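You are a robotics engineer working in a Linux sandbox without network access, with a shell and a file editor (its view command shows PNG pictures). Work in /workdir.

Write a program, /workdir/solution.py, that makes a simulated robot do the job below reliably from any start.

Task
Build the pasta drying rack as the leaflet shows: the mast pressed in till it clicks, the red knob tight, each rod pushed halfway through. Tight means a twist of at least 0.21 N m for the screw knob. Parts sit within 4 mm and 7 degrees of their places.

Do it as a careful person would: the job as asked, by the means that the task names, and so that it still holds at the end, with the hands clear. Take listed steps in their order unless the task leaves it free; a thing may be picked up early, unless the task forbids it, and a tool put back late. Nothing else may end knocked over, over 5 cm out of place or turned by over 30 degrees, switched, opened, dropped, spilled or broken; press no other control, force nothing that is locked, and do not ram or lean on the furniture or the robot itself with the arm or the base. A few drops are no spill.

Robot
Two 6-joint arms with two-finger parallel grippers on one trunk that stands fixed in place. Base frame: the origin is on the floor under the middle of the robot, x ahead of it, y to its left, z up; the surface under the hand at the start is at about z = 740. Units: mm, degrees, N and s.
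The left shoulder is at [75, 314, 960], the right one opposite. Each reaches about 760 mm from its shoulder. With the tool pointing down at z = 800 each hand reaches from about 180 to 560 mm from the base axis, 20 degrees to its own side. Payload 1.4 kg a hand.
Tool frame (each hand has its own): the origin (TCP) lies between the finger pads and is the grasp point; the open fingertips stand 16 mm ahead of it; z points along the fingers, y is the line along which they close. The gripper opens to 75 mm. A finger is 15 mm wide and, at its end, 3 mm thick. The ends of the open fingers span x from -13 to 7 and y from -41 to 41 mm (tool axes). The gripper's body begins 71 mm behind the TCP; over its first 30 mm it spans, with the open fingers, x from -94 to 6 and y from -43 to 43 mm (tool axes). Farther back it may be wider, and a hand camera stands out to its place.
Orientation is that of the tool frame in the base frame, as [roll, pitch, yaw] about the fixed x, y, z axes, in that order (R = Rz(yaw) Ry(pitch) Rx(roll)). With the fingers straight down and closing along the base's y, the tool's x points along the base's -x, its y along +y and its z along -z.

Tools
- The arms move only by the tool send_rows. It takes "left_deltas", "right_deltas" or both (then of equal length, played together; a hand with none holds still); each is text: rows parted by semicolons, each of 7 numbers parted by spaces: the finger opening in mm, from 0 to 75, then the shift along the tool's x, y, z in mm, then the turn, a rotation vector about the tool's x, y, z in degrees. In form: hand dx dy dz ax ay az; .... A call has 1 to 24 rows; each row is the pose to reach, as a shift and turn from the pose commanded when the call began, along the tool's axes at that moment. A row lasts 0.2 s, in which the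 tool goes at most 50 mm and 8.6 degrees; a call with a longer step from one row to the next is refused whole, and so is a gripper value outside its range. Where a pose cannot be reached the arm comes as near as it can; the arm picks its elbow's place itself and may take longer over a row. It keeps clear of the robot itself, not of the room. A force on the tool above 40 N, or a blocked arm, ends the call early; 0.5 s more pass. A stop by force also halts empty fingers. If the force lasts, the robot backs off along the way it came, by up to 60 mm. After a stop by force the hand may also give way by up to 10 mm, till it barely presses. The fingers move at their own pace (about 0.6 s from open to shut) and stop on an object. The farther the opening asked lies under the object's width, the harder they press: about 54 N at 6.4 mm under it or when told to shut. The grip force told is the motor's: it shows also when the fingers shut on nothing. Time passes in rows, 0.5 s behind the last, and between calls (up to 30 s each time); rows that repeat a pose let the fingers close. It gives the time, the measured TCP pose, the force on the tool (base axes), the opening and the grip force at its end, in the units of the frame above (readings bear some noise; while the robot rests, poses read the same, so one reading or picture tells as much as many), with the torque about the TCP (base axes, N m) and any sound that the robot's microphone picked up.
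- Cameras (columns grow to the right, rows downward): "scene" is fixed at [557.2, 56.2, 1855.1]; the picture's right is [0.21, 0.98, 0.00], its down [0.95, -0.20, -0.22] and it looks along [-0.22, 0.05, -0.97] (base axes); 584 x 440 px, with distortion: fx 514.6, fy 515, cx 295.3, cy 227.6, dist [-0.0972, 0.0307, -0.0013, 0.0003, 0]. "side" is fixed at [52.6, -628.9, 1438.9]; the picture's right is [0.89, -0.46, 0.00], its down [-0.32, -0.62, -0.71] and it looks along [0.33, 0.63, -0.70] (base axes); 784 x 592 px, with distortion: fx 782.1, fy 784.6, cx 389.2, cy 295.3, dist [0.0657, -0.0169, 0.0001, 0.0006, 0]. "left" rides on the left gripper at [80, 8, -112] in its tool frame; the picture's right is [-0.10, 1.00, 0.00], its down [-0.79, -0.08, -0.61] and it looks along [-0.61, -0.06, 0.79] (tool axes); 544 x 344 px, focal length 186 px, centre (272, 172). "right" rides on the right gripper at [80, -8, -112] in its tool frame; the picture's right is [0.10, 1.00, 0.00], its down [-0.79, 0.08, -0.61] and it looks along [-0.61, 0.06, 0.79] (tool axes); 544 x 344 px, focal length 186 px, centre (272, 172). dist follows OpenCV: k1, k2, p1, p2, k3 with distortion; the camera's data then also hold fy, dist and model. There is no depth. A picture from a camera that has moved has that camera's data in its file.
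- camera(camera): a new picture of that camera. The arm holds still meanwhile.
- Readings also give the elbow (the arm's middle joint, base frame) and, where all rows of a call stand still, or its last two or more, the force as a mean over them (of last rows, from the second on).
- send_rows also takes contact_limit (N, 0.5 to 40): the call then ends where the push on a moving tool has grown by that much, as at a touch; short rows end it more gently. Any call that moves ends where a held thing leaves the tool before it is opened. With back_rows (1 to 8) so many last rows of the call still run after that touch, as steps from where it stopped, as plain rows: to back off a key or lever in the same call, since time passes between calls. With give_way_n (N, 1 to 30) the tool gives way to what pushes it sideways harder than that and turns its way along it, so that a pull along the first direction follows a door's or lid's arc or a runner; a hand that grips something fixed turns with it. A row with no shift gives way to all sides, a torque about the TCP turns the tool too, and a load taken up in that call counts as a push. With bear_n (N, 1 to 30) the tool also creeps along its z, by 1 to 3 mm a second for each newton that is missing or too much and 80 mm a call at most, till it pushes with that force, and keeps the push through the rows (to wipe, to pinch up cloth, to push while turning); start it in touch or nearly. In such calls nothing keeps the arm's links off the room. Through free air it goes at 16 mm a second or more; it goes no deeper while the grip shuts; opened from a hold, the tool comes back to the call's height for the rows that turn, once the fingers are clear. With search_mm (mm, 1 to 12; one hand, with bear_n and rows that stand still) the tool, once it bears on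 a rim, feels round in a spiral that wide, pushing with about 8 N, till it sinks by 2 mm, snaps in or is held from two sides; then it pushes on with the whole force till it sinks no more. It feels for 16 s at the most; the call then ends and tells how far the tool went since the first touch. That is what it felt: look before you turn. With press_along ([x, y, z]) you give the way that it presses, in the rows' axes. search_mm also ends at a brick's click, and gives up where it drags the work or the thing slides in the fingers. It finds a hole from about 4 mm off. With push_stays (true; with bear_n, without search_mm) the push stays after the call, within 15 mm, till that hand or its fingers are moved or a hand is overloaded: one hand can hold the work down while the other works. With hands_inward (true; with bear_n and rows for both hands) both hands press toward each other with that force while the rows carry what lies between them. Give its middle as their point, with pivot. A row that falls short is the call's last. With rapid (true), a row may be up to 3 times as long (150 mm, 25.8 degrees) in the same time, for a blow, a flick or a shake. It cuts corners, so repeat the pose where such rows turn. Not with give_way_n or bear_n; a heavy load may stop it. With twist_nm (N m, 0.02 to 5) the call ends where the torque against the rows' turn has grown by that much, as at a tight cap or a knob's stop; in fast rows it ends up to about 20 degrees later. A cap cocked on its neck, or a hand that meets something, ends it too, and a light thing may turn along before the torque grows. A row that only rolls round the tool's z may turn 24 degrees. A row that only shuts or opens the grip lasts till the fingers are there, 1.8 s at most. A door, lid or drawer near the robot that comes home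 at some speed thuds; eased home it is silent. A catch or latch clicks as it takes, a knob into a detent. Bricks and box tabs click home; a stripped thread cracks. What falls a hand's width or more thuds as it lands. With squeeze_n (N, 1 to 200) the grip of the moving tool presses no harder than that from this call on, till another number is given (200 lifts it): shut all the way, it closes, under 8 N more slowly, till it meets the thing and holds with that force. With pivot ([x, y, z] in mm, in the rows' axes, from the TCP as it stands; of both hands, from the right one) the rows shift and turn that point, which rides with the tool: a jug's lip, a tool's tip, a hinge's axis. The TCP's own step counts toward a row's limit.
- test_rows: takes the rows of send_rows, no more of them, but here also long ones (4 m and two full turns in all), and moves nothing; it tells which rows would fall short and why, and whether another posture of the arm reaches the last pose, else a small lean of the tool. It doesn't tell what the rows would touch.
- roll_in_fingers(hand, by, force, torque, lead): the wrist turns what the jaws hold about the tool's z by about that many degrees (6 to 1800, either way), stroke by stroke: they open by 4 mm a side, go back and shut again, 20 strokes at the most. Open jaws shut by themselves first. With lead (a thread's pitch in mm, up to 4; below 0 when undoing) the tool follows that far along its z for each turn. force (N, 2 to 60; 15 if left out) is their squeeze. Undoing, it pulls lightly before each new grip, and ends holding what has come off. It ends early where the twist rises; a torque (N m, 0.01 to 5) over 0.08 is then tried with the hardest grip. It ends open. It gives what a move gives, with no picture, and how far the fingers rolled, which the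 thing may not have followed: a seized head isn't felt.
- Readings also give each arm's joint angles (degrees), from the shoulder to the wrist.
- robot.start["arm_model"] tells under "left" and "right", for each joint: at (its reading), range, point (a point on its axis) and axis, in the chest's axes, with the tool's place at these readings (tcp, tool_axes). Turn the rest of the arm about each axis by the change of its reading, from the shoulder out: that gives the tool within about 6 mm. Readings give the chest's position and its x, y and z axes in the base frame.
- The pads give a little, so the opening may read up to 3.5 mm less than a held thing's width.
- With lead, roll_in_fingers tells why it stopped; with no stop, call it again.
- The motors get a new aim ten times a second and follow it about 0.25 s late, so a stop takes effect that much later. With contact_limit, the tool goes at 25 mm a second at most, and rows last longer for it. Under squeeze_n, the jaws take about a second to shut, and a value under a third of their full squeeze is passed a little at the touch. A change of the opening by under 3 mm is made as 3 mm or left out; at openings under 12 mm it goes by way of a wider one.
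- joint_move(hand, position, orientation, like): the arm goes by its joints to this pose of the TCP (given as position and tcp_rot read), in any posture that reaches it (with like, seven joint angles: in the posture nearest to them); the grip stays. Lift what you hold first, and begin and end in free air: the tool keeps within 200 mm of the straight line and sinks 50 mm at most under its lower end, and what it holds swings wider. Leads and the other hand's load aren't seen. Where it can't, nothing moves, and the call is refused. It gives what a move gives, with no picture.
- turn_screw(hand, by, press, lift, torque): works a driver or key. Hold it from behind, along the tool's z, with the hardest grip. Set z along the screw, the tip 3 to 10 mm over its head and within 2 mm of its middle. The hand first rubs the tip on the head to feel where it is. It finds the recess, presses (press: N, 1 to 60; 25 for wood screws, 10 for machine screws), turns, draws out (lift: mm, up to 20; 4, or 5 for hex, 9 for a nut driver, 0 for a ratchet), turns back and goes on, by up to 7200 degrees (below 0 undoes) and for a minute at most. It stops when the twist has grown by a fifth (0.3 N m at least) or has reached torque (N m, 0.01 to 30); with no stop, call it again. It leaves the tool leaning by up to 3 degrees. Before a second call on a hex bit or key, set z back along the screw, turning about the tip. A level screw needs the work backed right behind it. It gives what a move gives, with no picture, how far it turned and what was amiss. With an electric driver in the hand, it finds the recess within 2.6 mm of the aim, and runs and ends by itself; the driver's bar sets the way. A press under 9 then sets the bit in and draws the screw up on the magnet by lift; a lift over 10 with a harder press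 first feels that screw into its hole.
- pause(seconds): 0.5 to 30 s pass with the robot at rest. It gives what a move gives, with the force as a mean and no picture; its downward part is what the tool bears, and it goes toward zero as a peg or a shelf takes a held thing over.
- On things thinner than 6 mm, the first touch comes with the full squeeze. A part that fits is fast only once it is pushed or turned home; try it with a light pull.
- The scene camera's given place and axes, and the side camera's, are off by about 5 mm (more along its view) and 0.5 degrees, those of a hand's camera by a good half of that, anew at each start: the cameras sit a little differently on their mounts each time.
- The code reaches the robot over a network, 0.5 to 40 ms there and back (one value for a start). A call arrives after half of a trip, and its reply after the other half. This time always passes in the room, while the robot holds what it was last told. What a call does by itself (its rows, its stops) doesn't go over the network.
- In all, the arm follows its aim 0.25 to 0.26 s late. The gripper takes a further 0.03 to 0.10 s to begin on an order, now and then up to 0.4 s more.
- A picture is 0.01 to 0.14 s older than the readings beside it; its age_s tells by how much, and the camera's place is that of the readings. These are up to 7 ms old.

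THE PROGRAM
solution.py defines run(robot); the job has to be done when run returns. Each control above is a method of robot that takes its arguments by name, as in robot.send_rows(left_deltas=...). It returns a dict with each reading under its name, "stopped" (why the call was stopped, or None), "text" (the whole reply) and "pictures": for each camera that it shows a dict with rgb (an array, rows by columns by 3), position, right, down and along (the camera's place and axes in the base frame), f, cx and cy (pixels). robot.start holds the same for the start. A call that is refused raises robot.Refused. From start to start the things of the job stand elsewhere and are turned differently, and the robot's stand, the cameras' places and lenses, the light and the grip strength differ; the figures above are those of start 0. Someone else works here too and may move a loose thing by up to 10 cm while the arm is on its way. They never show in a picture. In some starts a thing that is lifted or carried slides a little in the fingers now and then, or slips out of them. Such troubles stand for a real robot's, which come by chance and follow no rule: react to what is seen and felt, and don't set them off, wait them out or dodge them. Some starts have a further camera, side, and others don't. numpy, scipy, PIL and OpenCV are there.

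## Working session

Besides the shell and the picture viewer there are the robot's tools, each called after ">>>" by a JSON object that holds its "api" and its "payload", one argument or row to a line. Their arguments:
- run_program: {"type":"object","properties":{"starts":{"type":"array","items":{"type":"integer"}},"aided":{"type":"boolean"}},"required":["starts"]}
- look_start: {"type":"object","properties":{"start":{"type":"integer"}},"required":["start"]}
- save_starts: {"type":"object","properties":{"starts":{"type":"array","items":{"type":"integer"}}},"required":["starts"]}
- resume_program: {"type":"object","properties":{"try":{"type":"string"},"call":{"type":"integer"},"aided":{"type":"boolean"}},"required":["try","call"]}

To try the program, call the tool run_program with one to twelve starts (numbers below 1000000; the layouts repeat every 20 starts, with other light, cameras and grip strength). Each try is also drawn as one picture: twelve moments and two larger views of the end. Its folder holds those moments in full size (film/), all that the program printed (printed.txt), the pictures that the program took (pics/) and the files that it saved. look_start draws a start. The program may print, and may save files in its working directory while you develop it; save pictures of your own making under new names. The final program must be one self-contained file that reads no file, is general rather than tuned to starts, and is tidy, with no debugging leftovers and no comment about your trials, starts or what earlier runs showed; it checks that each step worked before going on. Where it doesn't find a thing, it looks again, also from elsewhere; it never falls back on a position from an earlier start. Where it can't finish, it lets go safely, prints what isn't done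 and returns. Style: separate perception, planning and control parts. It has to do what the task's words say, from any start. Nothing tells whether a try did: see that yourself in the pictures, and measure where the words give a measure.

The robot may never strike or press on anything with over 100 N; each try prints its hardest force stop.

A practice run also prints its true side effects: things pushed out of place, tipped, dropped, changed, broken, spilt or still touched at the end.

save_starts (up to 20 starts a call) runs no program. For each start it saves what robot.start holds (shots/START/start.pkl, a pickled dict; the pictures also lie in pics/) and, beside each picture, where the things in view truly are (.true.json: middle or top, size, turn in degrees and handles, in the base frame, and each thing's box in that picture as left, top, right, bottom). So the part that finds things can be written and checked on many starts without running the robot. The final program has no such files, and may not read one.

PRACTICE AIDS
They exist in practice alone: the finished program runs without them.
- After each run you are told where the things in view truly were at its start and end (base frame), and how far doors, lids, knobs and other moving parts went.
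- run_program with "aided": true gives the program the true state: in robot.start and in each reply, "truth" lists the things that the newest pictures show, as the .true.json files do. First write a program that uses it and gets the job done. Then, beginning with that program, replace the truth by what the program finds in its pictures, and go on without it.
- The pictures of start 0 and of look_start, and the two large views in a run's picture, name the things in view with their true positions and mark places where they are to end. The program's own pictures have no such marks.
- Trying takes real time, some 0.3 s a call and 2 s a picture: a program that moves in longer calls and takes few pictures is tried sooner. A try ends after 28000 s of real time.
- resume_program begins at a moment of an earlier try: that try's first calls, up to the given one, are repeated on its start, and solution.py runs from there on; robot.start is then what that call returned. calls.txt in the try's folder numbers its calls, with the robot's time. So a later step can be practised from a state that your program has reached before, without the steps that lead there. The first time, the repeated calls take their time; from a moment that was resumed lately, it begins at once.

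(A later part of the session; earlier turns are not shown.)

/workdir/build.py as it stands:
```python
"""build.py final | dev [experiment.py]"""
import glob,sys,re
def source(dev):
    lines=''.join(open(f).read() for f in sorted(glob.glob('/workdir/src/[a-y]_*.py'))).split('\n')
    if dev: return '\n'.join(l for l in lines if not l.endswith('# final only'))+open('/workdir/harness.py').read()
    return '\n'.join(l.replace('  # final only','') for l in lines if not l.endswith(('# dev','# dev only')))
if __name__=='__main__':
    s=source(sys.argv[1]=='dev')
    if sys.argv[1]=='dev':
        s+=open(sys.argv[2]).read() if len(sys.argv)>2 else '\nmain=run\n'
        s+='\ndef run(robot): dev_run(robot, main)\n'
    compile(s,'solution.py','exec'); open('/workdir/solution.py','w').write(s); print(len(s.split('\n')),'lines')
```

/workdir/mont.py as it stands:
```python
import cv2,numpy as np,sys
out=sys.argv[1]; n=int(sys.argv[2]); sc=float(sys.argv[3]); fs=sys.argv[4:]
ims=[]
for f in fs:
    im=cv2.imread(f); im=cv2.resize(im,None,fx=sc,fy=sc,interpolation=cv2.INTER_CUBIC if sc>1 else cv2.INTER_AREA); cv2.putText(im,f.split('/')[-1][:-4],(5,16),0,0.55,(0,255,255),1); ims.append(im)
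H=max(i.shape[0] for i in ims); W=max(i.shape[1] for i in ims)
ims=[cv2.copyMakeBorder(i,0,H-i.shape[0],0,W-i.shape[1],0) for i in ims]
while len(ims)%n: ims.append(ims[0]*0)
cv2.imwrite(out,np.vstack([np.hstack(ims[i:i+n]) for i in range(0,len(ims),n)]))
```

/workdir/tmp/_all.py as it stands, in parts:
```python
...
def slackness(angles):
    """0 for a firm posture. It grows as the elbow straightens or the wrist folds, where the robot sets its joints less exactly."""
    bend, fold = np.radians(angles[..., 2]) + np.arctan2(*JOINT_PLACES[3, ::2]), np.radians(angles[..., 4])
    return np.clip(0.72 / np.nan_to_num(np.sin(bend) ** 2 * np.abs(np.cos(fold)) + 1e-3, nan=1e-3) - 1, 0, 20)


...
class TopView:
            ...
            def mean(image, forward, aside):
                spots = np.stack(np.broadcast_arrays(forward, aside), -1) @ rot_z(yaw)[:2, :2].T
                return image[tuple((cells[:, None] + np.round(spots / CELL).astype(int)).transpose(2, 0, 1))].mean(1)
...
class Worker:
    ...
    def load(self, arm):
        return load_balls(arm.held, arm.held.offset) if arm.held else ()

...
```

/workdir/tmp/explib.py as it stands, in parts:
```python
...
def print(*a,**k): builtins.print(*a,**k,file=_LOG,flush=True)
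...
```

```bash
cd /workdir && cat harness.py dev.py tmp/rt.py tmp/r1.py; python3 tmp/rt.py 025_start0
```

```text
# ---- development harness (not part of the final program) ----
import builtins, pickle, traceback, time, os, io, sys
np.set_printoptions(precision=2, suppress=True, linewidth=220, formatter={'float': lambda v: '%.2f' % v})
class _Dev:
    log = None; robot = None; calls = []; traces = []; level = 1; pics = True; snaps = True; n = 0; t = 0; start = None
def note(*a, level=1):
    if level <= _Dev.level:
        builtins.print('%4d %6.1f' % (_Dev.n, _Dev.t), *[('%.2f' % v if isinstance(v, float) else str(v).replace('np.float64', '')) for v in a], file=_Dev.log or sys.stdout, flush=True)
def show(edges, estimator):
    p = edges.picture; name = getattr(p, 'tag', 'x')
    if len(edges):
        note('  pic', name, 'sup %.2f/%d' % edges.support(), ' '.join('%s:%.2f/%d' % (b.kind[:5], *edges.support(b)) for b in edges.bodies if edges.support(b)[1] > 5 and edges.support(b)[0] < .8))
    if _Dev.pics:
        s = 2; im = cv2.resize((255 * (p.rgb / 255) ** 0.75).astype(np.uint8)[:, :, ::-1], None, fx=s, fy=s, interpolation=cv2.INTER_CUBIC)
        if len(edges):
            trust = edges.misses(0.7)[1]
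            for u, o, w in zip(p.project(edges.points())[0], edges.outline, trust):
                cv2.circle(im, tuple(np.round(((u + 0.5) * s - 0.5) * 16).astype(int)), 12, (0, 0, 255) if o and w < .1 else (0, 255, 255) if o else (255, 0, 255), -1, cv2.LINE_AA, 4)
        os.makedirs('fit', exist_ok=True); cv2.imwrite('fit/%s.jpg' % name, im, [1, 88])
def trace(arm, start, wanted, free):
    _Dev.traces.append((_Dev.n, arm.side, start, wanted, arm.hand.motors, arm.aim, arm.ways, free, arm.held and arm.held.kind, arm.carrying(arm.hand.angles)))
class _Robot:
    def __init__(s, robot): s.r = robot; s.start = robot.start; s.Refused = robot.Refused
    def __getattr__(s, name):
        def call(**k):
            o = getattr(s.r, name)(**k); _Dev.n += 1; _Dev.t = o.get('t', _Dev.t); _Dev.calls.append((name, k, o))
            if o.get('stopped') or 'short' in o['text']: note('!!', ' | '.join(l for l in o['text'].split('\n') if 'stop' in l or 'short' in l))
            for l in o['text'].split('\n'):
                if any(w in l for w in ('sound', 'heard', 'click', 'thud', 'crack')): note('SOUND', l, [k for k in o if not k.startswith(('left', 'right', 'chest'))])
            return o
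        return call
_picture = Rig.picture
def _tagged(self, name, data=None):
    p = _picture(self, name, data); p.tag = '%04d_%s' % (_Dev.n, name); return p
Rig.picture = _tagged
def _shared():
    return {**{'shape' + k: v for k, v in SHAPES.items()}, **{'lie%d' % k: v for k, v in enumerate(LIES)}, 'stand': STAND}
def save_state(job, name, quiet=False):
    ids = {id(v): k for k, v in _shared().items()}
    class P(pickle.Pickler):
        def persistent_id(s, o):
            if isinstance(o, _Robot) or type(o).__name__ == 'Replay': return 'robot'
            if isinstance(o, type) and globals().get(o.__name__) is o: return 'class:' + o.__name__
            return ids.get(id(o))
    os.makedirs('st', exist_ok=True)
    with open(('st/%s.pkl' if quiet else 'state_%s.pkl') % name, 'wb') as f: P(f).dump((job, _Dev.n))
    if not quiet: note('STATE', name, 'call', _Dev.n)
def load_state(path, robot):
    table = {**_shared(), 'robot': robot}
    class U(pickle.Unpickler):
        def persistent_load(s, k): return globals()[k[6:]] if k.startswith('class:') else table[k]
    job, _Dev.n = U(open(path, 'rb')).load(); return job
def _snap(cls, name):
    inner = getattr(cls, name)
    def outer(self, *a, **k):
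        if _Dev.log and _Dev.snaps: save_state((self, name, a, k), '%04d_%s' % (_Dev.n, name), True)
        return inner(self, *a, **k)
    setattr(cls, name, outer)
for _n in ('inspect', 'confirm'): _snap(Worker, _n)
def dev_run(robot, main):
    _Dev.log = open('log.txt', 'w'); t = time.process_time(); w = time.time()
    try: main(_Robot(robot))
    except BaseException: note(traceback.format_exc()); builtins.print('CRASH', traceback.format_exc()[-300:])
    note('END cpu %.0f real %.0f' % (time.process_time() - t, time.time() - w))
    pickle.dump((robot.start, _Dev.calls), open('log.pkl', 'wb')); open('first.txt', 'w').write(str(_Dev.n - len(_Dev.calls) + 1)); pickle.dump(_Dev.traces, open('traces.pkl', 'wb'))
import glob,pickle,json,sys,os
import numpy as np
np.set_printoptions(precision=2,suppress=True,linewidth=220)
import build
_src=build.source(True); open('/workdir/tmp/_all.py','w').write(_src); G={'__name__':'sol'}; exec(compile(_src,'/workdir/tmp/_all.py','exec'),G)
globals().update({k:v for k,v in G.items() if not k.startswith('__')}); Dev=G['_Dev']
NAMES={'marble foot':'foot','rack mast':'mast','short cross block':'short block','medium cross block':'medium block','long cross block':'long block','square spacer':'spacer','round collar':'collar','screw knob':'knob','drying rod':'rod','rod rest':'rest'}
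def truth_bodies(things):
    out=[]
    for t in things:
        k=NAMES.get(t['name'])
        if k not in SHAPES: continue
        P=shift(*t['centre'])@rot_z(t['yaw'])
        if t['tilt']>45: P=P@rot_x(-90)
        out.append(Body(k,P@shift(*-SHAPES[k].middle)))
    return out
def overlay(pic,bodies,scale=3,colour=(0,255,255),img=None,others=()):
    im=img if img is not None else cv2.resize((255*(pic.rgb/255)**0.75).astype(np.uint8)[:,:,::-1],None,fx=scale,fy=scale,interpolation=cv2.INTER_CUBIC)
    e=Edges(pic,bodies,others)
    for u,o in zip(e.pixels,e.outline):
        cv2.circle(im,tuple(np.round(((u+0.5)*scale-0.5)*16).astype(int)),int(6+3*scale),colour if o else (255,0,255),-1,cv2.LINE_AA,4)
    return im
def grid(ims,n,out='/workdir/tmp/a.png'):
    H=max(i.shape[0] for i in ims); W=max(i.shape[1] for i in ims)
    ims=[cv2.copyMakeBorder(i,0,H-i.shape[0],0,W-i.shape[1],0) for i in ims]
    while len(ims)%n: ims.append(ims[0]*0)
    cv2.imwrite(out,np.vstack([np.hstack(ims[i:i+n]) for i in range(0,len(ims),n)]))
def read_pose(o,h):
    T=shift(*o[h+'_position']); T[:3,:3]=Rotation.from_euler('xyz',o[h+'_tcp_rot'],degrees=True).as_matrix(); return T
def walk(run):
    st,log=pickle.load(open(f'/workdir/runs/{run}/log.pkl','rb')); cur=dict(st); out=[]
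    for n,k,o in log:
        cur=dict(cur); cur.update(o); out.append((n,k,cur))
    return st,out
class Replay:
    """Gives back the logged replies from call n+1 on."""
    Refused=Exception
    def __init__(s,run): s.start,s.log=pickle.load(open(f'/workdir/runs/{run}/log.pkl','rb')); s.first=int(open(f'/workdir/runs/{run}/first.txt').read())
    def __getattr__(s,name):
        def call(**k):
            Dev.n+=1; n,kk,o=s.log[Dev.n-s.first]; assert n==name,(n,name); return o
        return call
def redo(run,n,replay=None):
    f=glob.glob(f'/workdir/runs/{run}/st/%04d_*'%n)[0]; w,name,a,k=load_state(f,replay or Replay(run)); cwd=os.getcwd(); os.chdir('/workdir/tmp')
    try: return w,getattr(w,name)(*a,**k)
    finally: os.chdir(cwd)
def plot(panels,out='/workdir/tmp/a.png',W=1100,H=220):
    ims=[]
    for title,series in panels:
        im=np.full((H,W,3),255,np.uint8); series=[np.asarray(s,float) for s in series]; lo=min(np.nanmin(s) for s in series); hi=max(np.nanmax(s) for s in series)+1e-9
        for s,c in zip(series,[(200,0,0),(0,0,220),(0,150,0),(0,150,200),(150,0,150)]):
            pts=np.column_stack([np.linspace(10,W-10,len(s)),H-10-(s-lo)/(hi-lo)*(H-30)]).astype(np.int32); cv2.polylines(im,[pts],False,c,1,cv2.LINE_AA)
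            for p in pts: cv2.circle(im,tuple(p),2,c,-1)
        cv2.putText(im,'%s  [%.2f, %.2f]'%(title,lo,hi),(10,14),0,.5,(0,0,0)); im[-1]=0; ims.append(im)
    cv2.imwrite(out,np.vstack(ims))
def shot(s):
    st=pickle.load(open(f'/workdir/shots/{s}/start.pkl','rb'))
    class R:
        start=st; Refused=Exception
    j=Job(R()); d=json.load(open(glob.glob(f'/workdir/shots/{s}/**/*scene*true.json',recursive=True)[0]))
    return st,j,truth_bodies(d['things'] if isinstance(d,dict) else d)
import sys,os,re,glob
for run in sys.argv[1:]:
    rows=[]; t0=os.path.getmtime(sorted(glob.glob(f'runs/{run}/fit/*'))[0]); last=(0,0,0)
    for l in open(f'runs/{run}/log.txt'):
        m=re.match(r'\s*(\d+)\s+([\d.]+) STATE (\w+)',l)
        if m:
            r=os.path.getmtime(f'runs/{run}/state_{m[3]}.pkl')-t0; s=float(m[2]); rows.append('%s:%.0f/%.0f(%.1f)'%(m[3][4:],s-last[0],r-last[1],(r-last[1])/max(s-last[0],1))); last=(s,r)
    print(run,' '.join(rows))
from dev import *
import re
for s in (0,3,4):
    run=f'025_start{s}'; T={t[0]:t for t in pickle.load(open(f'runs/{run}/traces.pkl','rb'))}; on=False
    for l in open(f'runs/{run}/log.txt'):
        m=re.match(r'\s*(\d+)\s+([\d.]+) +(.*)',l)
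        if not m: continue
        n,t,x=int(m[1]),m[2],m[3]
        if x.startswith('approach'): on=x.startswith('approach rod'); 
        if not on: continue
        if x.startswith('approach'): print('\n',s,n,x[9:100],end='\n    '); first=True
        if x.startswith('align'): print('A%s(%s)'%('' if 'True' in x else '?',' '.join('%.1f'%float(v) for v in re.findall(r'-?[\d.]+',x)[1:3])),end=' ')
        if x.startswith('push'):
            v=[float(v) for v in re.findall(r'-?[\d.]+',x)]
            if first: print('q',T[n][4].round().astype(int),'slack %.1f'%slackness(T[n][4]),end='\n    '); first=False
            print('%s%.0f(%.0f,%.0f°)'%('F%.1f '%v[0] if v[0] else '',v[1],np.hypot(*v[2:4]),np.hypot(*v[5:7])),end=' ')
        if x.startswith(('stuck','rod at','released')): print('|',x[:28],end=' | ')
025_start0 01:38/72(1.9) 02:0/2(1.8) 03:45/138(3.1) 04:19/49(2.5) 05:84/328(3.9) 06:60/242(4.1) 07:46/199(4.3) 08:42/193(4.5) 09:49/149(3.0) 10:54/170(3.1) 11:48/176(3.6) 12:358/1358(3.8) 13:81/175(2.2) 14:50/153(3.1) 15:108/357(3.3) 16:57/219(3.8) 17:60/224(3.7) 18:56/148(2.6)
```

```bash
cd /workdir && ./py tmp/r1.py 2>&1 | cut -c1-700 | head -70; tail -n 2 runs/025_start*/log.txt | cut -c1-150; ls -la runs/025_start0/log.pkl; du -sh runs; df -h . | tail -1
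```

```text
 0 539 rod left -4.44 stop 0.00 [450.98 60.36 934.47] [0.26 -0.93 -0.24]
    A(-1.9 0.9) A(0.7 -1.2) A(0.2 0.2) q [ -9  54  73  -8  59 -57] slack 0.9
    148(4,1°) 147(8,2°) F1.5 148(8,2°) F3.0 148(9,2°) | stuck at -1.05 [1.55 -4.60 - | A(3.0 0.6) A(0.4 -0.1) 145(5,1°) 139(4,1°) 112(1,1°) 87(2,2°) 62(1,1°) 35(2,1°) 12(2,0°) | rod at 11.83 [0.65 1.30 -0.0 | | rod at -0.89 [-0.27 2.86 0.0 | | released rod -1.04 [1.29 -0. | 
 0 599 rod right -2.13 stop 0.00 [401.85 -11.07 933.85] [0.50 0.84 -0.23]
    A(-0.9 2.4) A(-0.1 -0.1) q [ 16  44  98 -31 -43  74] slack 0.0
    143(1,0°) 138(0,0°) 114(1,0°) 90(1,0°) 64(1,0°) 39(1,0°) 13(1,0°) | rod at 12.41 [-1.82 -0.47 0. | | rod at 0.05 [-1.74 -0.04 0.0 | | released rod 0.03 [-0.16 -0. | 
 0 663 rod left -2.96 stop 0.00 [384.70 125.89 996.20] [0.26 -0.29 -0.92]
    A(-7.6 0.6) A(0.2 -0.5) q [ 11  -2 108  59  15 -78] slack 0.0
    145(0,0°) 138(0,0°) 110(2,0°) 87(1,0°) 62(2,0°) 37(2,0°) 12(3,0°) | rod at 12.18 [0.02 -2.38 0.0 | | rod at 0.29 [-0.33 -2.28 0.0 | | released rod 0.58 [-0.03 0.0 | 
 0 696 rod right -1.73 stop 0.00 [300.33 75.13 985.20] [0.75 0.49 -0.45]
    A(-2.9 0.1) A(0.9 0.9) A(-0.3 -0.6) q [ 77  39  76  13  39 -46] slack 0.2
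    145(1,0°) 144(3,2°) F1.5 133(1,1°) 109(1,0°) 84(1,0°) 60(1,0°) 34(1,1°) 10(1,0°) | rod at 9.65 [-1.41 -0.66 0.0 | | rod at -0.84 [-0.96 -0.39 -0 | | released rod -0.79 [-0.03 0. | 
 0 736 rod right -4.30 stop 0.00 [294.28 73.29 1034.87] [0.08 0.86 -0.50]
    A(0.9 3.6) A(0.1 -1.1) A(0.2 -0.2) q [ 79 -20 136   6  -6 -92] slack 0.0
    148(2,0°) 146(6,1°) F1.5 134(1,0°) 110(1,0°) 85(1,0°) 61(1,0°) 37(0,0°) 13(1,0°) | rod at 12.22 [0.58 -0.09 0.0 | | rod at -0.66 [0.30 -0.36 -0. | | released rod -1.43 [0.35 0.2 | 
 0 781 rod right -0.76 stop 0.00 [448.75 -39.62 1034.00] [0.58 0.79 -0.21]
    A(3.0 0.9) A(0.7 -0.2) A(0.2 0.2) q [ 12  38  83 -13 -41  74] slack 0.1
    145(1,0°) 137(1,0°) 113(1,0°) 88(1,0°) 63(2,1°) 39(1,0°) 14(0,0°) 10(1,0°) | rod at 10.46 [0.22 -0.06 0.0 | | rod at -1.43 [0.11 -1.00 -0. | | released rod -1.46 [-0.01 -0 | 
 3 535 rod left -12.18 stop 0.00 [312.80 68.03 936.02] [0.69 -0.48 -0.54]
    A(-3.4 -5.1) A(-0.0 -0.5) q [-79 -42 159  16 -34 -84] slack 1.6
    144(1,0°) 138(1,0°) 112(1,0°) 86(1,0°) 61(0,0°) 37(1,0°) 12(1,0°) | rod at 13.05 [1.41 -0.23 -0. | | rod at 0.46 [1.06 -0.78 -0.0 | | released rod 0.25 [1.65 0.42 | 
 3 572 rod right -2.58 stop 0.00 [432.31 11.96 934.00] [0.52 0.83 -0.19]
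    A(0.6 -8.5) A(0.0 -1.2) A(0.0 0.2) q [ 18  50  87 -29 -40  77] slack 0.0
    143(1,0°) 138(1,1°) 113(1,1°) 101(2,4°) 92(3,5°) 86(4,6°) F1.5 63(1,1°) F1.5 37(2,0°) F1.5 9(3,1°) | rod at 9.11 [-2.75 0.88 0.00 | | rod at 1.21 [-0.64 1.04 0.00 | | released rod 1.21 [-0.00 0.0 | 
 4 429 rod left -10.32 stop 0.00 [250.95 64.71 937.57] [0.53 -0.58 -0.62]
    A(2.3 0.0) A(-0.1 2.1) A(0.2 -0.6) q [-96 -43 155  25 -36 -99] slack 1.2
    144(1,0°) 143(6,1°) F1.5 139(4,1°) 116(3,1°) 93(3,0°) 70(3,0°) 47(3,0°) 23(3,0°) 11(1,0°) | rod at 12.95 [-1.36 -0.33 -0 | | rod at 0.86 [0.26 -0.24 -0.0 | | released rod 1.16 [0.80 0.76 | 
 4 473 rod right -3.36 stop 0.00 [426.29 13.74 933.88] [0.51 0.83 -0.22]
    A(0.8 1.9) A(0.3 -0.4) q [ 19  46  93 -34 -39  73] slack 0.0
    148(4,1°) 148(3,2°) F1.5 148(4,2°) F3.0 148(4,2°) | stuck at -0.18 [2.09 -2.82 0 | A(0.5 0.7) A(1.0 0.0) A(0.2 0.2) 144(0,1°) 137(1,0°) 112(1,1°) 88(1,1°) 64(1,1°) 39(1,0°) 15(1,0°) 10(1,0°) | rod at 10.38 [0.20 0.11 0.00 | | rod at 0.53 [-0.16 -0.43 0.0 | | released rod 0.39 [0.02 -0.2 | 
 4 529 rod right -1.69 stop 0.00 [425.22 -63.24 988.56] [0.13 0.66 -0.74]
    A(1.7 -0.6) A(0.2 0.8) A(-0.1 1.3) A(-1.3 1.9) A(-1.4 1.7) q [  2  12  93  61 -41 -91] slack 0.0
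    148(2,1°) 147(2,1°) F1.5 146(4,1°) F3.0 143(4,1°) F3.0 143(4,1°) | stuck at -3.51 [1.61 0.07 -0 | A(-0.4 2.4) A(-0.5 0.9) A(-0.3 0.8) A(-0.5 0.8) 149(2,1°) 148(3,1°) F1.5 147(3,1°) F3.0 143(3,1°) F3.0 142(3,1°) | stuck at -5.25 [1.05 -3.05 - | A(0.0 1.7) A(-0.5 0.9) A(1.4 -2.0) A(-0.9 -0.2) A(-0.5 -0.4) 149(4,1°) F1.5 148(4,1°) F3.0 144(4,1°) F3.0 142(3,1°) F3.0 141(3,1°) | stuck at -5.97 [2.66 -2.89 0 | A(-0.2 0.3) 149(3,1°) F1.5 147(3,1°) F3.0 145(3,1°) | stuck at -3.12 [1.36 -2.78 0 | 
 4 630 rod right -2.42 stop 0.00 [425.33 -60.87 987.60] [0.15 0.64 -0.75]
    A(-1.1 -7.4) A(0.7 -0.3) A(-0.9 0.2) A(0.8 -0.6) A(-1.0 -0.5) q [  2  13  92  63 -40 -93] slack 0.0
    150(1,1°) F1.5 149(3,1°) F3.0 146(2,1°) F3.0 142(1,0°) F3.0 140(2,0°) | stuck at -7.20 [2.60 -0.23 0 | A(-3.0 1.6) A(-1.3 -0.3) A(1.5 -0.2) A(-0.2 -0.4) 150(2,1°) F1.5 148(2,1°) F3.0 144(2,1°) F3.0 141(3,1°) F3.0 141(2,1°) | stuck at -6.95 [0.71 -2.28 0 | A(-1.8 2.1) A(0.7 -0.4) A(0.5 -0.3) 149(2,1°) F1.5 147(3,1°) F3.0 144(2,1°) F3.0 141(3,1°) F3.0 141(3,1°) | stuck at -6.82 [1.87 -1.64 0 | A(-2.8 -0.4) A(2.2 -0.4) A(0.8 -0.1) A(-1.3 -0.2) A(-1.3 -0.3) 149(2,1°) F1.5 148(1,1°) F3.0 144(1,1°) F3.0 141(2,1°) F3.0 141(2,0°) | stuck at -6.71 [1.76 -1.03 0 | 
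 4 761 rod left -1.33 stop 0.00 [400.77 153.60 996.09] [0.28 -0.51 -0.81]
    A(2.1 -0.6) A(0.1 0.2) q [ 23   4 109  61  36 -69] slack 0.0
    142(0,0°) 139(0,0°) 114(0,0°) 90(1,0°) 65(1,0°) 40(1,0°) 14(1,0°) 10(0,0°) | rod at 10.54 [-0.64 -0.95 0. | | rod at 0.47 [0.56 -0.91 0.00 | | released rod -0.27 [0.78 -0. | 
 4 800 rod right -0.98 stop 0.00 [338.62 -20.41 987.90] [0.36 0.55 -0.75]
    A(-3.2 2.7) A(-0.5 -0.4) q [ 20 -19 127  37 -23 -76] slack 0.0
    148(4,1°) 147(8,2°) F1.5 148(10,2°) F3.0 149(10,3°) | stuck at -1.00 [8.29 2.93 0. | A(0.9 -1.0) A(0.4 0.0) 146(3,1°) 145(7,2°) F1.5 140(4,1°) 116(4,1°) 92(4,1°) 68(3,1°) 45(3,0°) 21(2,0°) 13(3,1°) | rod at 12.41 [-2.25 -0.14 0. | | rod at -0.77 [0.02 0.29 -0.0 | | released rod -0.66 [0.22 0.0 | 
 4 870 rod right -5.03 stop 0.00 [315.97 80.87 1039.42] [0.15 0.87 -0.48]
    A(-11.0 1.6) A(-1.4 0.0) A(-1.4 -0.2) A(15.6 0.6) A(-1.6 1.1) q [ 80 -24 139   2  -3 -95] slack 0.1
    148(6,1°) 147(9,2°) F1.5 147(11,2°) F3.0 147(11,2°) | stuck at -4.62 [13.65 2.32 0 | A(-2.8 -1.2) A(20.2 1.1) A(-27.1 -0.9) A(0.6 -0.3) 148(4,1°) 147(7,2°) F1.5 139(1,0°) 115(1,0°) 91(1,0°) 66(2,0°) 41(2,0°) 17(2,0°) 14(3,1°) 12(2,0°) | rod at 12.01 [0.61 0.79 0.00 | -0(1,0°) | rod at 0.00 [0.62 0.57 -0.00 | | released rod 0.00 [0.00 0.00 | 
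==> runs/025_start0/log.txt <==
 815 1257.3 STATE step18 call 815
 819 1266.9 END cpu 140 real 4382

==> runs/025_start1/log.txt <==
 125  221.7 SETBACK at 'put the short block on': the short block has been moved  ['attempt', 'stack_up', 'mount', 'fetch', 'drag']
 130  229.7 END cpu 39 real 603

==> runs/025_start2/log.txt <==
 397  623.6   pic 0397_left sup 1.00/57 
 398  628.8 END cpu 63 real 2107

==> runs/025_start3/log.txt <==
 744 1184.4   pic 0744_left sup 1.00/64 
 745 1189.8 END cpu 119 real 4202

==> runs/025_start4/log.txt <==
1079 1561.3   pic 1079_right sup 1.00/67 
1081 1568.1 END cpu 205 real 5626

==> runs/025_start5/log.txt <==
 261  363.6 SETBACK at 'put the spacer on': the spacer can't be gripped  ['attempt', 'stack_up', 'mount', 'fetch']
 263  366.0 END cpu 47 real 1224
-rw-r--r-- 1 agent agent 114344925 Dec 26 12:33 runs/025_start0/log.pkl
2.0G	runs
/dev/vda        252G  3.8G   78G   5% /
```

```bash
cd /workdir && python3 mont.py tmp/a.png 2 0.75 runs/025_start4/fit/0549_left.jpg runs/025_start4/fit/0548_right.jpg runs/025_start4/fit/0559_left.jpg runs/025_start4/fit/0558_right.jpg; ls runs/025_start1/fit | sed -n 1,60p | tr '\n' ' '
```

```text
0003_scene.jpg 0005_left.jpg 0007_left.jpg 0009_left.jpg 0012_right.jpg 0014_right.jpg 0016_right.jpg 0020_left.jpg 0026_left.jpg 0030_left.jpg 0031_right.jpg 0035_left.jpg 0036_right.jpg 0044_left.jpg 0045_right.jpg 0048_left.jpg 0058_left.jpg 0060_left.jpg 0068_left.jpg 0070_left.jpg 0077_left.jpg 0080_left.jpg 0086_scene.jpg 0089_left.jpg 0095_scene.jpg 0098_left.jpg 0104_scene.jpg 0107_left.jpg 0113_scene.jpg 0116_left.jpg 0122_scene.jpg 0125_left.jpg 
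```

View /workdir/tmp/a.png

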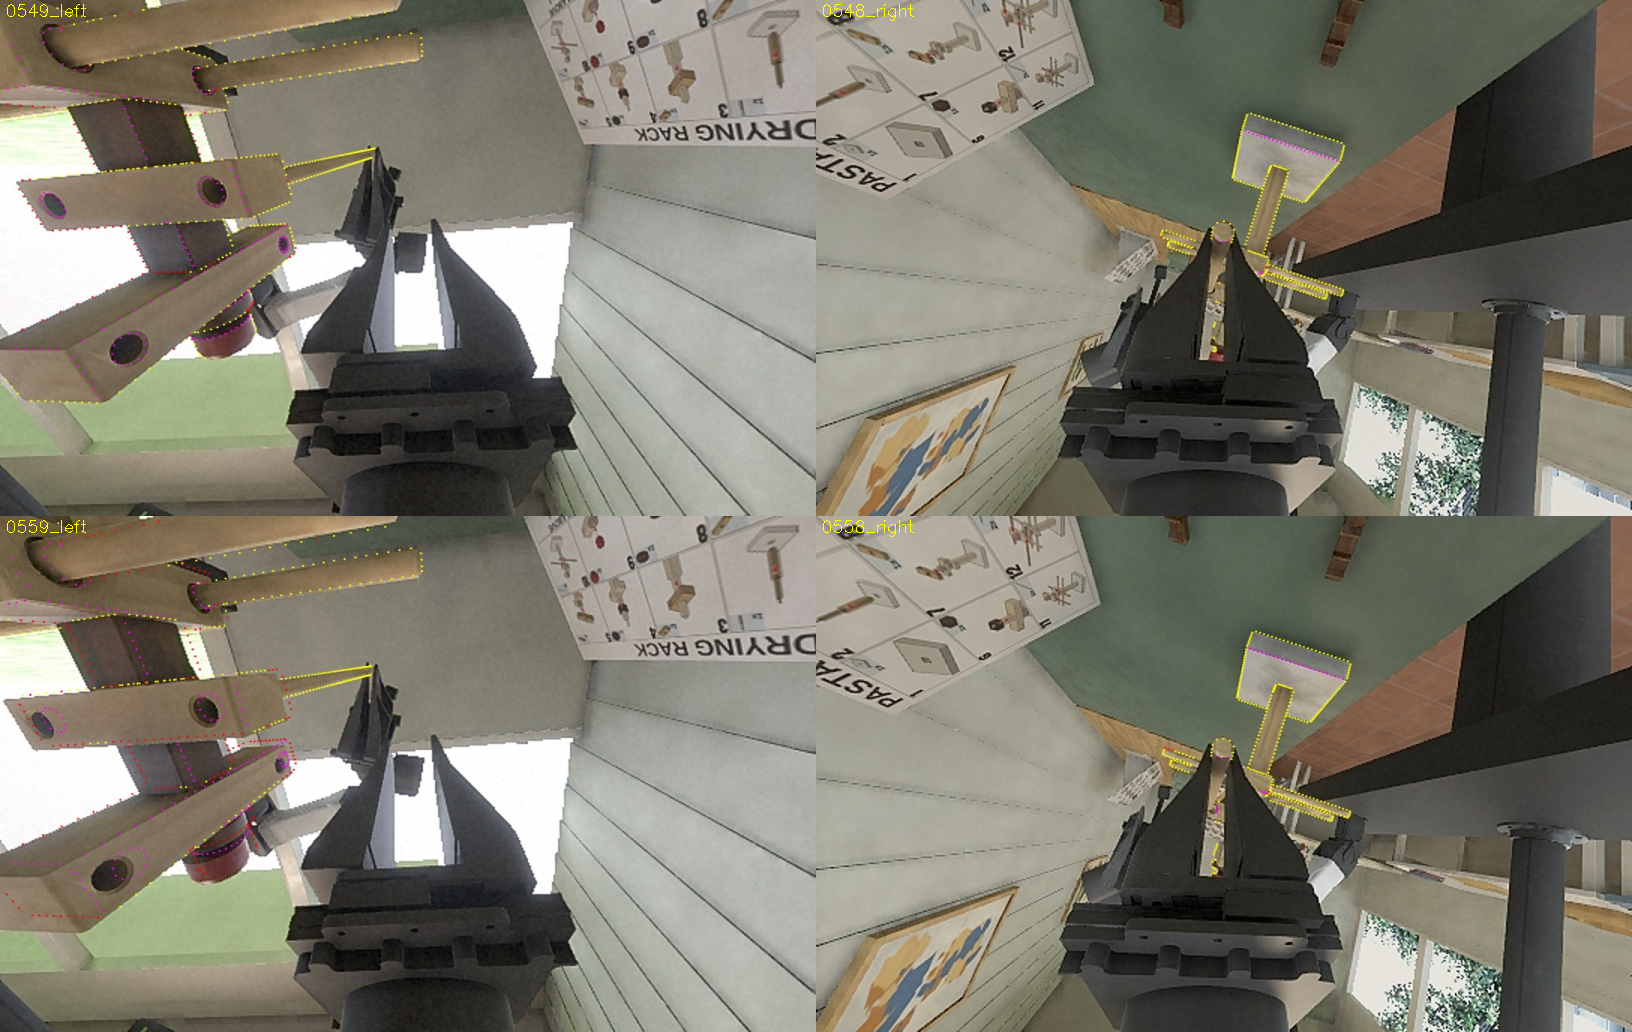

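```bash
cd /workdir && cat > tmp/f1.py <<'E'
from dev import *
rows=[]
for s in range(6):
    T=pickle.load(open(f'runs/025_start{s}/traces.pkl','rb')); last={}
    for n,side,start,wanted,motors,aim,ways,free,held,carry in T:
        p=last.get(side)
        if p is not None and free and p['free'] and np.abs(p['motors']-start).max()<0.1 and np.abs(wanted-start).max()<3 and slackness(motors)<1.0:
            for j in range(6):
                if abs(ways[j])==1:
                    rows.append((j,p['dir'][j]*ways[j],abs(wanted[j]-start[j]),(motors[j]-wanted[j])*ways[j],((aim-motors-carry)[j]-p['lag'][j])*ways[j],abs(motors[j]-start[j]),p['fresh'][j]))
        d=np.where(np.abs(motors-start)>0.08,np.sign(motors-start),p['dir'] if p else 0)
        lag=np.where(np.abs(motors-start)>0.08,aim-motors-carry,p['lag'] if p else 0)
        last[side]=dict(free=free,motors=motors,dir=d,lag=lag,fresh=np.where(np.abs(motors-start)>0.08,np.abs(motors-start),p['fresh'] if p else 0))
R=np.array(rows)
for j in range(6):
    for name,m in (('same',R[:,1]>0),('rev',R[:,1]<0)):
        for lo,hi in ((0,.25),(.25,.6),(.6,3)):
            k=m&(R[:,0]==j)&(R[:,2]>lo)&(R[:,2]<=hi)
            if k.sum()>4: print(j,name,lo,hi,'n',k.sum(),'err %.2f+-%.2f'%(R[k,3].mean(),R[k,3].std()),'stuck %.2f'%(R[k,5]<0.05).mean(), 'dlag %.2f+-%.2f'%(R[k,4].mean(),R[k,4].std()) if name=='same' else '')
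E
./py tmp/f1.py
```

```text
0 same 0 0.25 n 37 err -0.02+-0.13 stuck 0.24 dlag 0.04+-0.14
0 same 0.25 0.6 n 41 err -0.02+-0.11 stuck 0.00 dlag 0.07+-0.21
0 same 0.6 3 n 8 err -0.13+-0.27 stuck 0.12 dlag 0.01+-0.16
0 rev 0 0.25 n 21 err 0.03+-0.08 stuck 0.00 
0 rev 0.25 0.6 n 35 err -0.03+-0.11 stuck 0.00 
0 rev 0.6 3 n 11 err -0.14+-0.21 stuck 0.00 
1 same 0 0.25 n 11 err -0.08+-0.10 stuck 0.36 dlag 0.22+-0.53
1 same 0.25 0.6 n 38 err -0.04+-0.19 stuck 0.03 dlag 0.16+-0.59
1 same 0.6 3 n 29 err -0.16+-0.45 stuck 0.03 dlag -0.01+-0.23
1 rev 0 0.25 n 7 err 0.01+-0.21 stuck 0.29 
1 rev 0.25 0.6 n 12 err -0.19+-0.23 stuck 0.00 
2 same 0 0.25 n 5 err 0.01+-0.16 stuck 0.20 dlag 0.47+-0.64
2 same 0.25 0.6 n 28 err 0.12+-0.31 stuck 0.11 dlag -0.25+-0.38
2 same 0.6 3 n 39 err -0.06+-0.44 stuck 0.03 dlag -0.06+-0.53
2 rev 0.25 0.6 n 19 err 0.10+-0.43 stuck 0.21 
2 rev 0.6 3 n 17 err -0.14+-0.51 stuck 0.00 
3 same 0 0.25 n 19 err -0.08+-0.16 stuck 0.32 dlag 0.45+-0.78
3 same 0.25 0.6 n 71 err -0.01+-0.28 stuck 0.07 dlag -0.05+-0.36
3 same 0.6 3 n 55 err -0.21+-0.38 stuck 0.02 dlag 0.06+-0.34
3 rev 0 0.25 n 25 err -0.01+-0.19 stuck 0.20 
3 rev 0.25 0.6 n 51 err -0.07+-0.30 stuck 0.25 
3 rev 0.6 3 n 19 err -0.04+-0.36 stuck 0.11 
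4 same 0 0.25 n 64 err 0.04+-0.15 stuck 0.11 dlag -0.02+-0.28
4 same 0.25 0.6 n 86 err -0.01+-0.17 stuck 0.03 dlag 0.01+-0.29
4 same 0.6 3 n 46 err -0.23+-0.29 stuck 0.04 dlag 0.11+-0.37
4 rev 0 0.25 n 61 err -0.02+-0.14 stuck 0.20 
4 rev 0.25 0.6 n 66 err -0.10+-0.18 stuck 0.05 
4 rev 0.6 3 n 31 err -0.35+-0.32 stuck 0.03 
5 same 0 0.25 n 59 err 0.05+-0.17 stuck 0.15 dlag 0.04+-0.28
5 same 0.25 0.6 n 72 err -0.01+-0.24 stuck 0.06 dlag 0.08+-0.33
5 same 0.6 3 n 34 err -0.17+-0.34 stuck 0.00 dlag 0.09+-0.36
5 rev 0 0.25 n 62 err 0.04+-0.17 stuck 0.15 
5 rev 0.25 0.6 n 32 err -0.07+-0.18 stuck 0.03 
5 rev 0.6 3 n 22 err -0.12+-0.25 stuck 0.00 
```

```bash
cd /workdir && python3 mont.py tmp/b.png 2 0.6 runs/025_start1/fit/0080_left.jpg runs/025_start1/fit/0086_scene.jpg; grep -v "STATE\|trials" runs/025_start1/log.txt | sed -n '/^  7[0-9] /,/^  9[0-9] /p' | cut -c1-170 | head -20; grep -v " pic \|STATE\|trials" runs/025_start5/log.txt | grep -v "push\|align\|in hand\|grip" | cut -c1-150 | sed -n '12,50p'
```

```text
  70  126.5   pic 0070_left sup 1.00/282 
  70  126.5 in hand [-0.07 -0.03 0.35 -0.18 0.20 -0.08] [1.00 30.00]
  77  134.5   pic 0077_left sup 0.96/358 
  80  139.8   pic 0080_left sup 0.81/21 short:0.33/6
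  80  139.8 SETBACK at 'put the short block on': the short block has been moved  ['attempt', 'stack_up', 'mount', 'fetch', 'drag']
  86  147.9   pic 0086_scene sup 0.99/1141 
  86  147.9 found short block [214.68 246.03 752.00] True
  86  147.9   pic 0086_scene sup 1.00/68 
  86  147.9 fetch short block None [None]
  89  155.6   pic 0089_left sup 0.47/19 short:0.00/10
  89  155.6 SETBACK at 'put the short block on': the short block has been moved  ['attempt', 'stack_up', 'mount', 'fetch', 'drag']
  95  163.7   pic 0095_scene sup 1.00/1139 
   3    7.0 found rod [467.99 -457.89 757.00] True
   3    7.0 found rod [521.23 -323.07 757.00] True
   3    7.0 found rod [495.03 -390.65 757.00] True
   3    7.0 found rod [480.33 -423.72 757.00] True
  17   38.5 DONE find the parts
  17   38.5 DONE make room for the rack
  17   38.5 fetch mast None [(-10.634514285018286)]
  17   38.5 take mast right -10.63 [-5.55 0.00 124.31] [0.64 -0.02 -0.77]
  29   55.4 set down mast -6.87 [353.87 -297.98 754.00]
  38   68.8 take mast right -7.96 [-7.77 0.00 129.73] [0.03 -0.42 -0.91]
  47   79.7 approach mast right -5.47 stop 0.00 [496.39 -112.90 882.74] [0.82 -0.41 -0.39]
  49   87.1 doubts [0.72 0.86 2.05]
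  71  112.1 SOUND heard: snap ['stopped', 'text', 't', 'heard', 'pictures']
  76  116.1 released mast -0.50 [0.13 0.10 -0.00 0.03 0.11 -0.15] [0.95 81.00 0.96 67.00]
  76  116.1 DONE press the mast in
  76  116.1 goal [390.00 40.00] 96.77 from [502.89 -115.07 755.56] 63.24 [] ((-8.1784193909558), 'right')
  83  126.7   slide [-114.26 154.75 -0.56 -0.01 0.17 33.32] 7.00
  84  129.2   slide [-94.22 125.07 0.00 0.00 0.00 28.10] 9.15
  85  131.6   slide [-66.10 89.00 0.00 0.00 0.00 20.61] 8.71
  86  133.9   slide [-27.11 44.31 0.00 0.00 0.00 9.99] 4.78
  87  136.4   slide [-12.47 13.46 0.00 0.00 0.00 3.76] 7.29
  88  138.1   slide [2.72 -2.66 0.00 0.00 0.00 -0.08] 6.37
  92  142.0 DONE set the rack within reach
  92  142.0 take short block right -17.27 [-42.39 -0.00 18.38] [0.72 0.25 -0.64]
 102  158.9 !! stopped in row 6 (right hand): the held thing left the tool; the commanded pose is now the measured one
 103  159.6 SETBACK at 'put the short block on': stopped in row 6 (right hand): the held thing left the tool; the commanded pose is now the measured o
 108  167.6 found short block [663.92 -20.33 752.00] True
 108  167.6 take short block right -16.94 [-42.40 -0.00 18.38] [0.71 0.28 -0.64]
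 118  181.7 approach short block right -13.94 stop 0.00 [394.32 -1.86 937.63] [-0.10 0.77 -0.63]
 119  186.8 doubts [0.79 1.02 1.48]
 151  222.8 released short block 0.27 [-0.10 0.04 0.00 0.09 0.17 0.48] [1.00 26.00 0.92 73.00]
 151  222.8 DONE put the short block on
 151  222.8 take spacer left -11.96 [-8.40 -0.00 18.51] [0.76 0.09 -0.64]
 162  237.7 approach spacer left -10.00 stop 15.00 [380.59 37.63 961.72] [0.75 0.08 -0.66]
 164  248.1 doubts [0.78 1.02 1.66]
 191  278.5 released spacer 0.27 [0.32 0.23 0.00 -0.06 0.12 0.05] [1.00 28.00 1.00 15.00]
 191  278.5 DONE put the spacer on
 191  278.5 take medium block left -6.41 [-42.39 0.02 18.58] [0.77 0.00 -0.64]
 199  290.8 approach medium block left -3.38 stop 0.00 [348.85 33.80 988.30] [0.76 0.08 -0.65]
```

View /workdir/tmp/b.png

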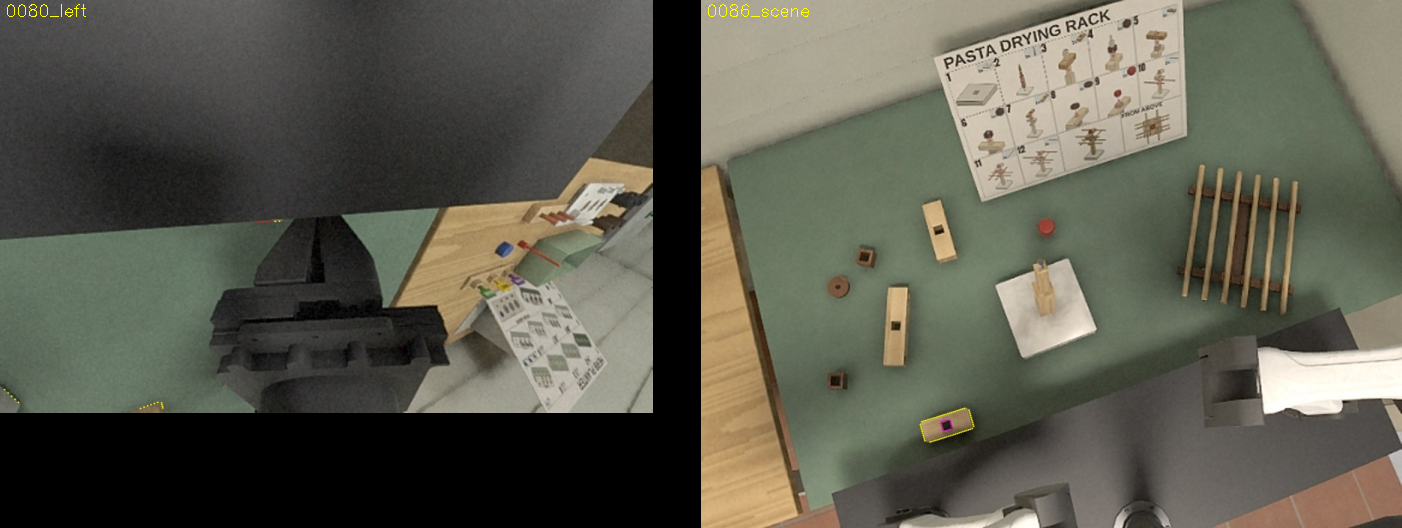

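```bash
cd /workdir && cat src/f_room.py | sed -n 1,110p; sed -n '/^LIES/,/^$/p;/^class Lie/,/^LIES/p' src/b_parts.py; cat tmp/p4.py | head -20; ls runs/025_start5/*.pkl
```

```text
# =====================================================================================
# Planning: clearances and paths
# =====================================================================================

FAR = 30.0
TRANSIT_MARGIN = 12.0


def load_balls(body, pose):
    """Balls round a body, which is at the pose in the tool frame."""
    balls = []
    for solid in body.shape.solids:
        half = np.ptp(solid.corners, axis=0) / 2
        way, radius = np.eye(3)[half.argmax()] * half.max(), np.hypot(*np.sort(half)[:2])
        count = int(np.clip(2 * half.max() / radius, 2, 22))
        ends = place(pose, [solid.middle - way * (1 - 1 / count), solid.middle + way * (1 - 1 / count)])
        balls.append(chain((*ends[0], radius), (*ends[1], radius), count))
    return np.vstack(balls)


def furniture(table):
    """The table, and a wall at each of its three far edges."""
    (front, right), (back, left) = table
    top = Shape(MAT).add_solid(box((front - 10, 2000), both(2000), (TABLE_Z - 200, TABLE_Z)))
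    walls = Shape(MAT).add_solid(box((back - 10, 2000), both(2000), (0, 2000)))
    walls.add_solid(box(both(2000), (-2000, right - 10), (0, 2000))).add_solid(box((front, 2000), (left + 30, 2000), (0, 930)))
    return [Body("table", np.eye(4), shape=top), Body("walls", np.eye(4), shape=walls)]


class Room:
    """What one arm has to keep clear of, as things stand at one moment."""

    def __init__(self, hand, bodies):
        self.hand, self.bodies, self.solids = hand, list(bodies), []
        for body in bodies:
            pose = body.pose
            back, grow = inverse(pose), {"hand": 12.0, "link": 12.0, "stand": 8.0}.get(body.kind, 0.0)
            self.solids += [(body, place(pose, solid.middle), solid.radius + grow, solid.planes @ back - (0, 0, 0, grow))
                            for solid in body.shape.solids]

    def without(self, bodies, also=()):
        return Room(self.hand, [body for body in self.bodies if body not in bodies] + list(also))

    def gap(self, balls):
        """The least gap between balls and all but the table."""
        return min(((planes[:, :3] @ balls[:, :3].T + planes[:, 3:]).max(0) - balls[:, 3]).min()
                   for body, _, _, planes in self.solids if body.kind != "table")

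    def clearance(self, angles, opening, load=(), touch=(), floor=True):
        """For each posture the least gap, less an allowance for the bulky parts.

        The load may meet what is in touch. Without floor, the fingertips and the load may meet the table.
        """
        angles = np.reshape(angles, (-1, 6))
        if len(angles) > 300:
            return np.concatenate([self.clearance(part, opening, load, touch, floor) for part in np.array_split(angles, 2)])
        middles, radii = arm_balls(self.hand, np.nan_to_num(angles), opening, load)
        number = np.arange(len(radii))
        first_link = len(radii) - sum(len(balls) for balls in LINK_BALLS.values())
        is_load, is_link = (number >= first_link - len(load)) & (number < first_link), number >= first_link
        upper_arm = is_link & (number < first_link + len(LINK_BALLS[1]))
        is_tip = (number < FINGER_BALLS) & (radii < 4.2)
        radii = radii + np.where(is_link, 8, np.where(is_load | (number < FINGER_BALLS), 0, 2))
        gaps, squares = np.full(middles.shape[:2], FAR), (middles ** 2).sum(-1)
        low, high = middles.min((0, 1)), middles.max((0, 1))
        for body, middle, radius, planes in self.solids:
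            if np.linalg.norm(middle - np.clip(middle, low, high)) < radius + FAR + radii.max():
                near = squares - 2 * middles @ middle + middle @ middle < (radius + radii + FAR) ** 2
                near[:, (is_load & (body in touch)) | (upper_arm & (body is STAND))] = False
                if body.kind == "table" and not floor:
                    near[:, is_load | is_tip] = False
                near = np.nonzero(near)
                gaps[near] = np.minimum(gaps[near], (planes[:, :3] @ middles[near].T + planes[:, 3:]).max(0) - radii[near[1]])
        far_out = is_load | ((number < first_link - len(load)) & (number >= first_link - len(load) - 3))
        for mine, own in ((far_out, is_link), ((number < first_link) & (number % 3 == 0), upper_arm)):
            between = np.linalg.norm(middles[:, mine, None] - middles[:, None, own], axis=-1) - radii[own]
            gaps[:, mine] = np.minimum(gaps[:, mine], between.min(-1) - radii[mine] + TRANSIT_MARGIN)
        gaps = np.min([gaps.min(1), *((travel(angles, barred) - 30) / 2 for barred in self.hand.barred)], axis=0)
        return np.where(np.isnan(angles).any(1), -99.0, gaps)

    def path(self, start, goal, opening, load=()):
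        """Postures from start to goal, between which the joints can go straight; None if none is found.

        Near its ends the path may be as tight as they are. A narrower one is taken only if there is no wide one.
        """
        ends = np.array([start, goal])
        gaps, leeway = self.clearance(ends, opening, load), min(self.hand.leeway(ends).min(), 3) - 0.1
        poses = self.hand.pose_at(ends)
        hints = np.vstack([*map(self.hand.angles_for, (shift(0, 0, 70) @ poses, poses @ shift(0, 0, -70), shift(0, 0, 150) @ poses)),
                           ends - (0, 15, 5, 0, 0, 0), ends - (0, 35, -10, 0, 0, 0), [np.r_[end[0], FOLDED[1:]] for end in ends]])

        def free(postures, margin, least, rise):
            needed = np.minimum(margin, (least + rise * travel(postures[:, None], ends)).min(1))
            return (self.clearance(postures, opening, load) >= needed) & (self.hand.leeway(postures) > leeway)

        for demands in ((TRANSIT_MARGIN, gaps - 1, 0.1), (8, np.minimum(gaps - 1, 0.6 * gaps), 0.03)) if gaps[1] > -3 else ():
            tree = Tree(ends, lambda postures: free(postures, *demands))
            route = tree.join(hints[self.hand.leeway(hints) > 3])
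            if route is not None:
                return tree.shortened(route)
        return None


class Tree:
    """Free postures that grow out from the two ends of a path till they can be joined."""

    def __init__(self, ends, free):
        self.nodes, self.parents, self.roots, self.free = ends, [0, 1], np.array([0, 1]), free
class Lie:
    """A way for a part to lie: its pose from the place on the table under its middle."""

    def __init__(self, kind, tipped=(0, 0, 0), period=180.0, lift=0.0, usual=True):
        corners = place(turn(tipped), SHAPES[kind].corners)
        low, high = corners.min(0), corners.max(0)
        self.kind, self.period, self.usual, self.lift, self.size = kind, period, usual, lift, high - low
        self.pose = shift(*-(low + high)[:2] / 2, lift - low[2]) @ turn(tipped)
        self.heights = TABLE_Z + lift + self.size[2] * np.array([0, 0.5, 1])

    def at(self, x, y, yaw):
        return shift(x, y, TABLE_Z) @ rot_z(yaw) @ self.pose


LIES = [Lie("foot", period=90), Lie("mast", (0, 90, 0), 360), Lie("rod", (0, 90, 0), lift=12),
LIES = [Lie("foot", period=90), Lie("mast", (0, 90, 0), 360), Lie("rod", (0, 90, 0), lift=12),
        Lie("spacer", period=90), Lie("collar", period=0), Lie("knob", period=0),
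        *(Lie(kind) for kind in BLOCK_LENGTH), *(Lie(kind, (90, 0, 0), usual=False) for kind in BLOCK_LENGTH),
        Lie("rod", (0, 90, 0), usual=False), Lie("spacer", (0, 90, 0), usual=False),
        Lie("knob", (0, 180, 0), 0, usual=False), Lie("knob", (0, 90, 0), 360, usual=False)]

import sys; sys.path.insert(0,'/workdir/tmp')
from dry import *
def why(r,e,opening,load=(),floor=False):
    c=[]
    for s in r.solids:
        r1=copy.copy(r); r1.solids=[s]; c.append((r1.clearance(e,opening,load,floor=floor)[0],s[0].kind))
    r1.solids=[]; c.append((r1.clearance(e,opening,load)[0]-0.01,'self'))
    return ['%s %.0f'%(k,v) for v,k in sorted(c)[:3]]
if __name__=='__main__':
    j=dry(1,4); b=j.bench; part=b.loose('short block')[0]; rooms=[r.without([part]) for r in b.rooms()]
    for az in (178,200,156,133):
        tools,dr=hooking_tools(part,az)
        for r in rooms:
            a=r.hand.angles_for(tools); lw=r.hand.leeway(a); c=r.clearance(a,0,floor=False); k=np.where(lw>1.5,c,-99).argmax()
            print(az,r.hand.side,(lw>1.5).sum(),tools[k][:3,3],tools[k][:3,2],a[k],why(r,a[k],0))
    j=dry(16,2); b=j.bench; part=b.loose('mast')[0]; rooms=b.rooms(); d=into_foot(b.loose('foot')[0])
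    print(part.middle,heading(part.pose[:3,2]),graspability(rooms,part),best_plan(rooms,part,d))
    rs=[r.without([part]) for r in rooms]; spots=free_spots(b.table,158,rs[0].bodies); print(len(spots),b.table)
    for r in rs:
        o=onward_offers(r,part,table_lie('mast'),spots,d); print(len(o),sorted(o)[-2:])
runs/025_start5/log.pkl
runs/025_start5/state_step01.pkl
runs/025_start5/state_step02.pkl
runs/025_start5/state_step03.pkl
runs/025_start5/state_step04.pkl
runs/025_start5/state_step05.pkl
runs/025_start5/state_step06.pkl
runs/025_start5/state_step07.pkl
runs/025_start5/traces.pkl
```

```bash
cd /workdir && f=$(ls runs/025_start5/fit/*scene* | tail -1); python3 mont.py tmp/b.png 1 0.8 $f; grep -v " pic \|STATE\|trials" runs/025_start5/log.txt | grep  "found spacer\|fetch\|SETB" | cut -c1-150 | tail -8
```

```text
 254  356.1 fetch spacer None [None]
 254  356.1 SETBACK at 'put the spacer on': the spacer can't be gripped  ['attempt', 'stack_up', 'mount', 'fetch']
 256  358.8 fetch spacer None [None]
 256  358.8 SETBACK at 'put the spacer on': the spacer can't be gripped  ['attempt', 'stack_up', 'mount', 'fetch']
 259  360.9 fetch spacer None [None]
 259  360.9 SETBACK at 'put the spacer on': the spacer can't be gripped  ['attempt', 'stack_up', 'mount', 'fetch']
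 261  363.6 fetch spacer None [None]
 261  363.6 SETBACK at 'put the spacer on': the spacer can't be gripped  ['attempt', 'stack_up', 'mount', 'fetch']
```

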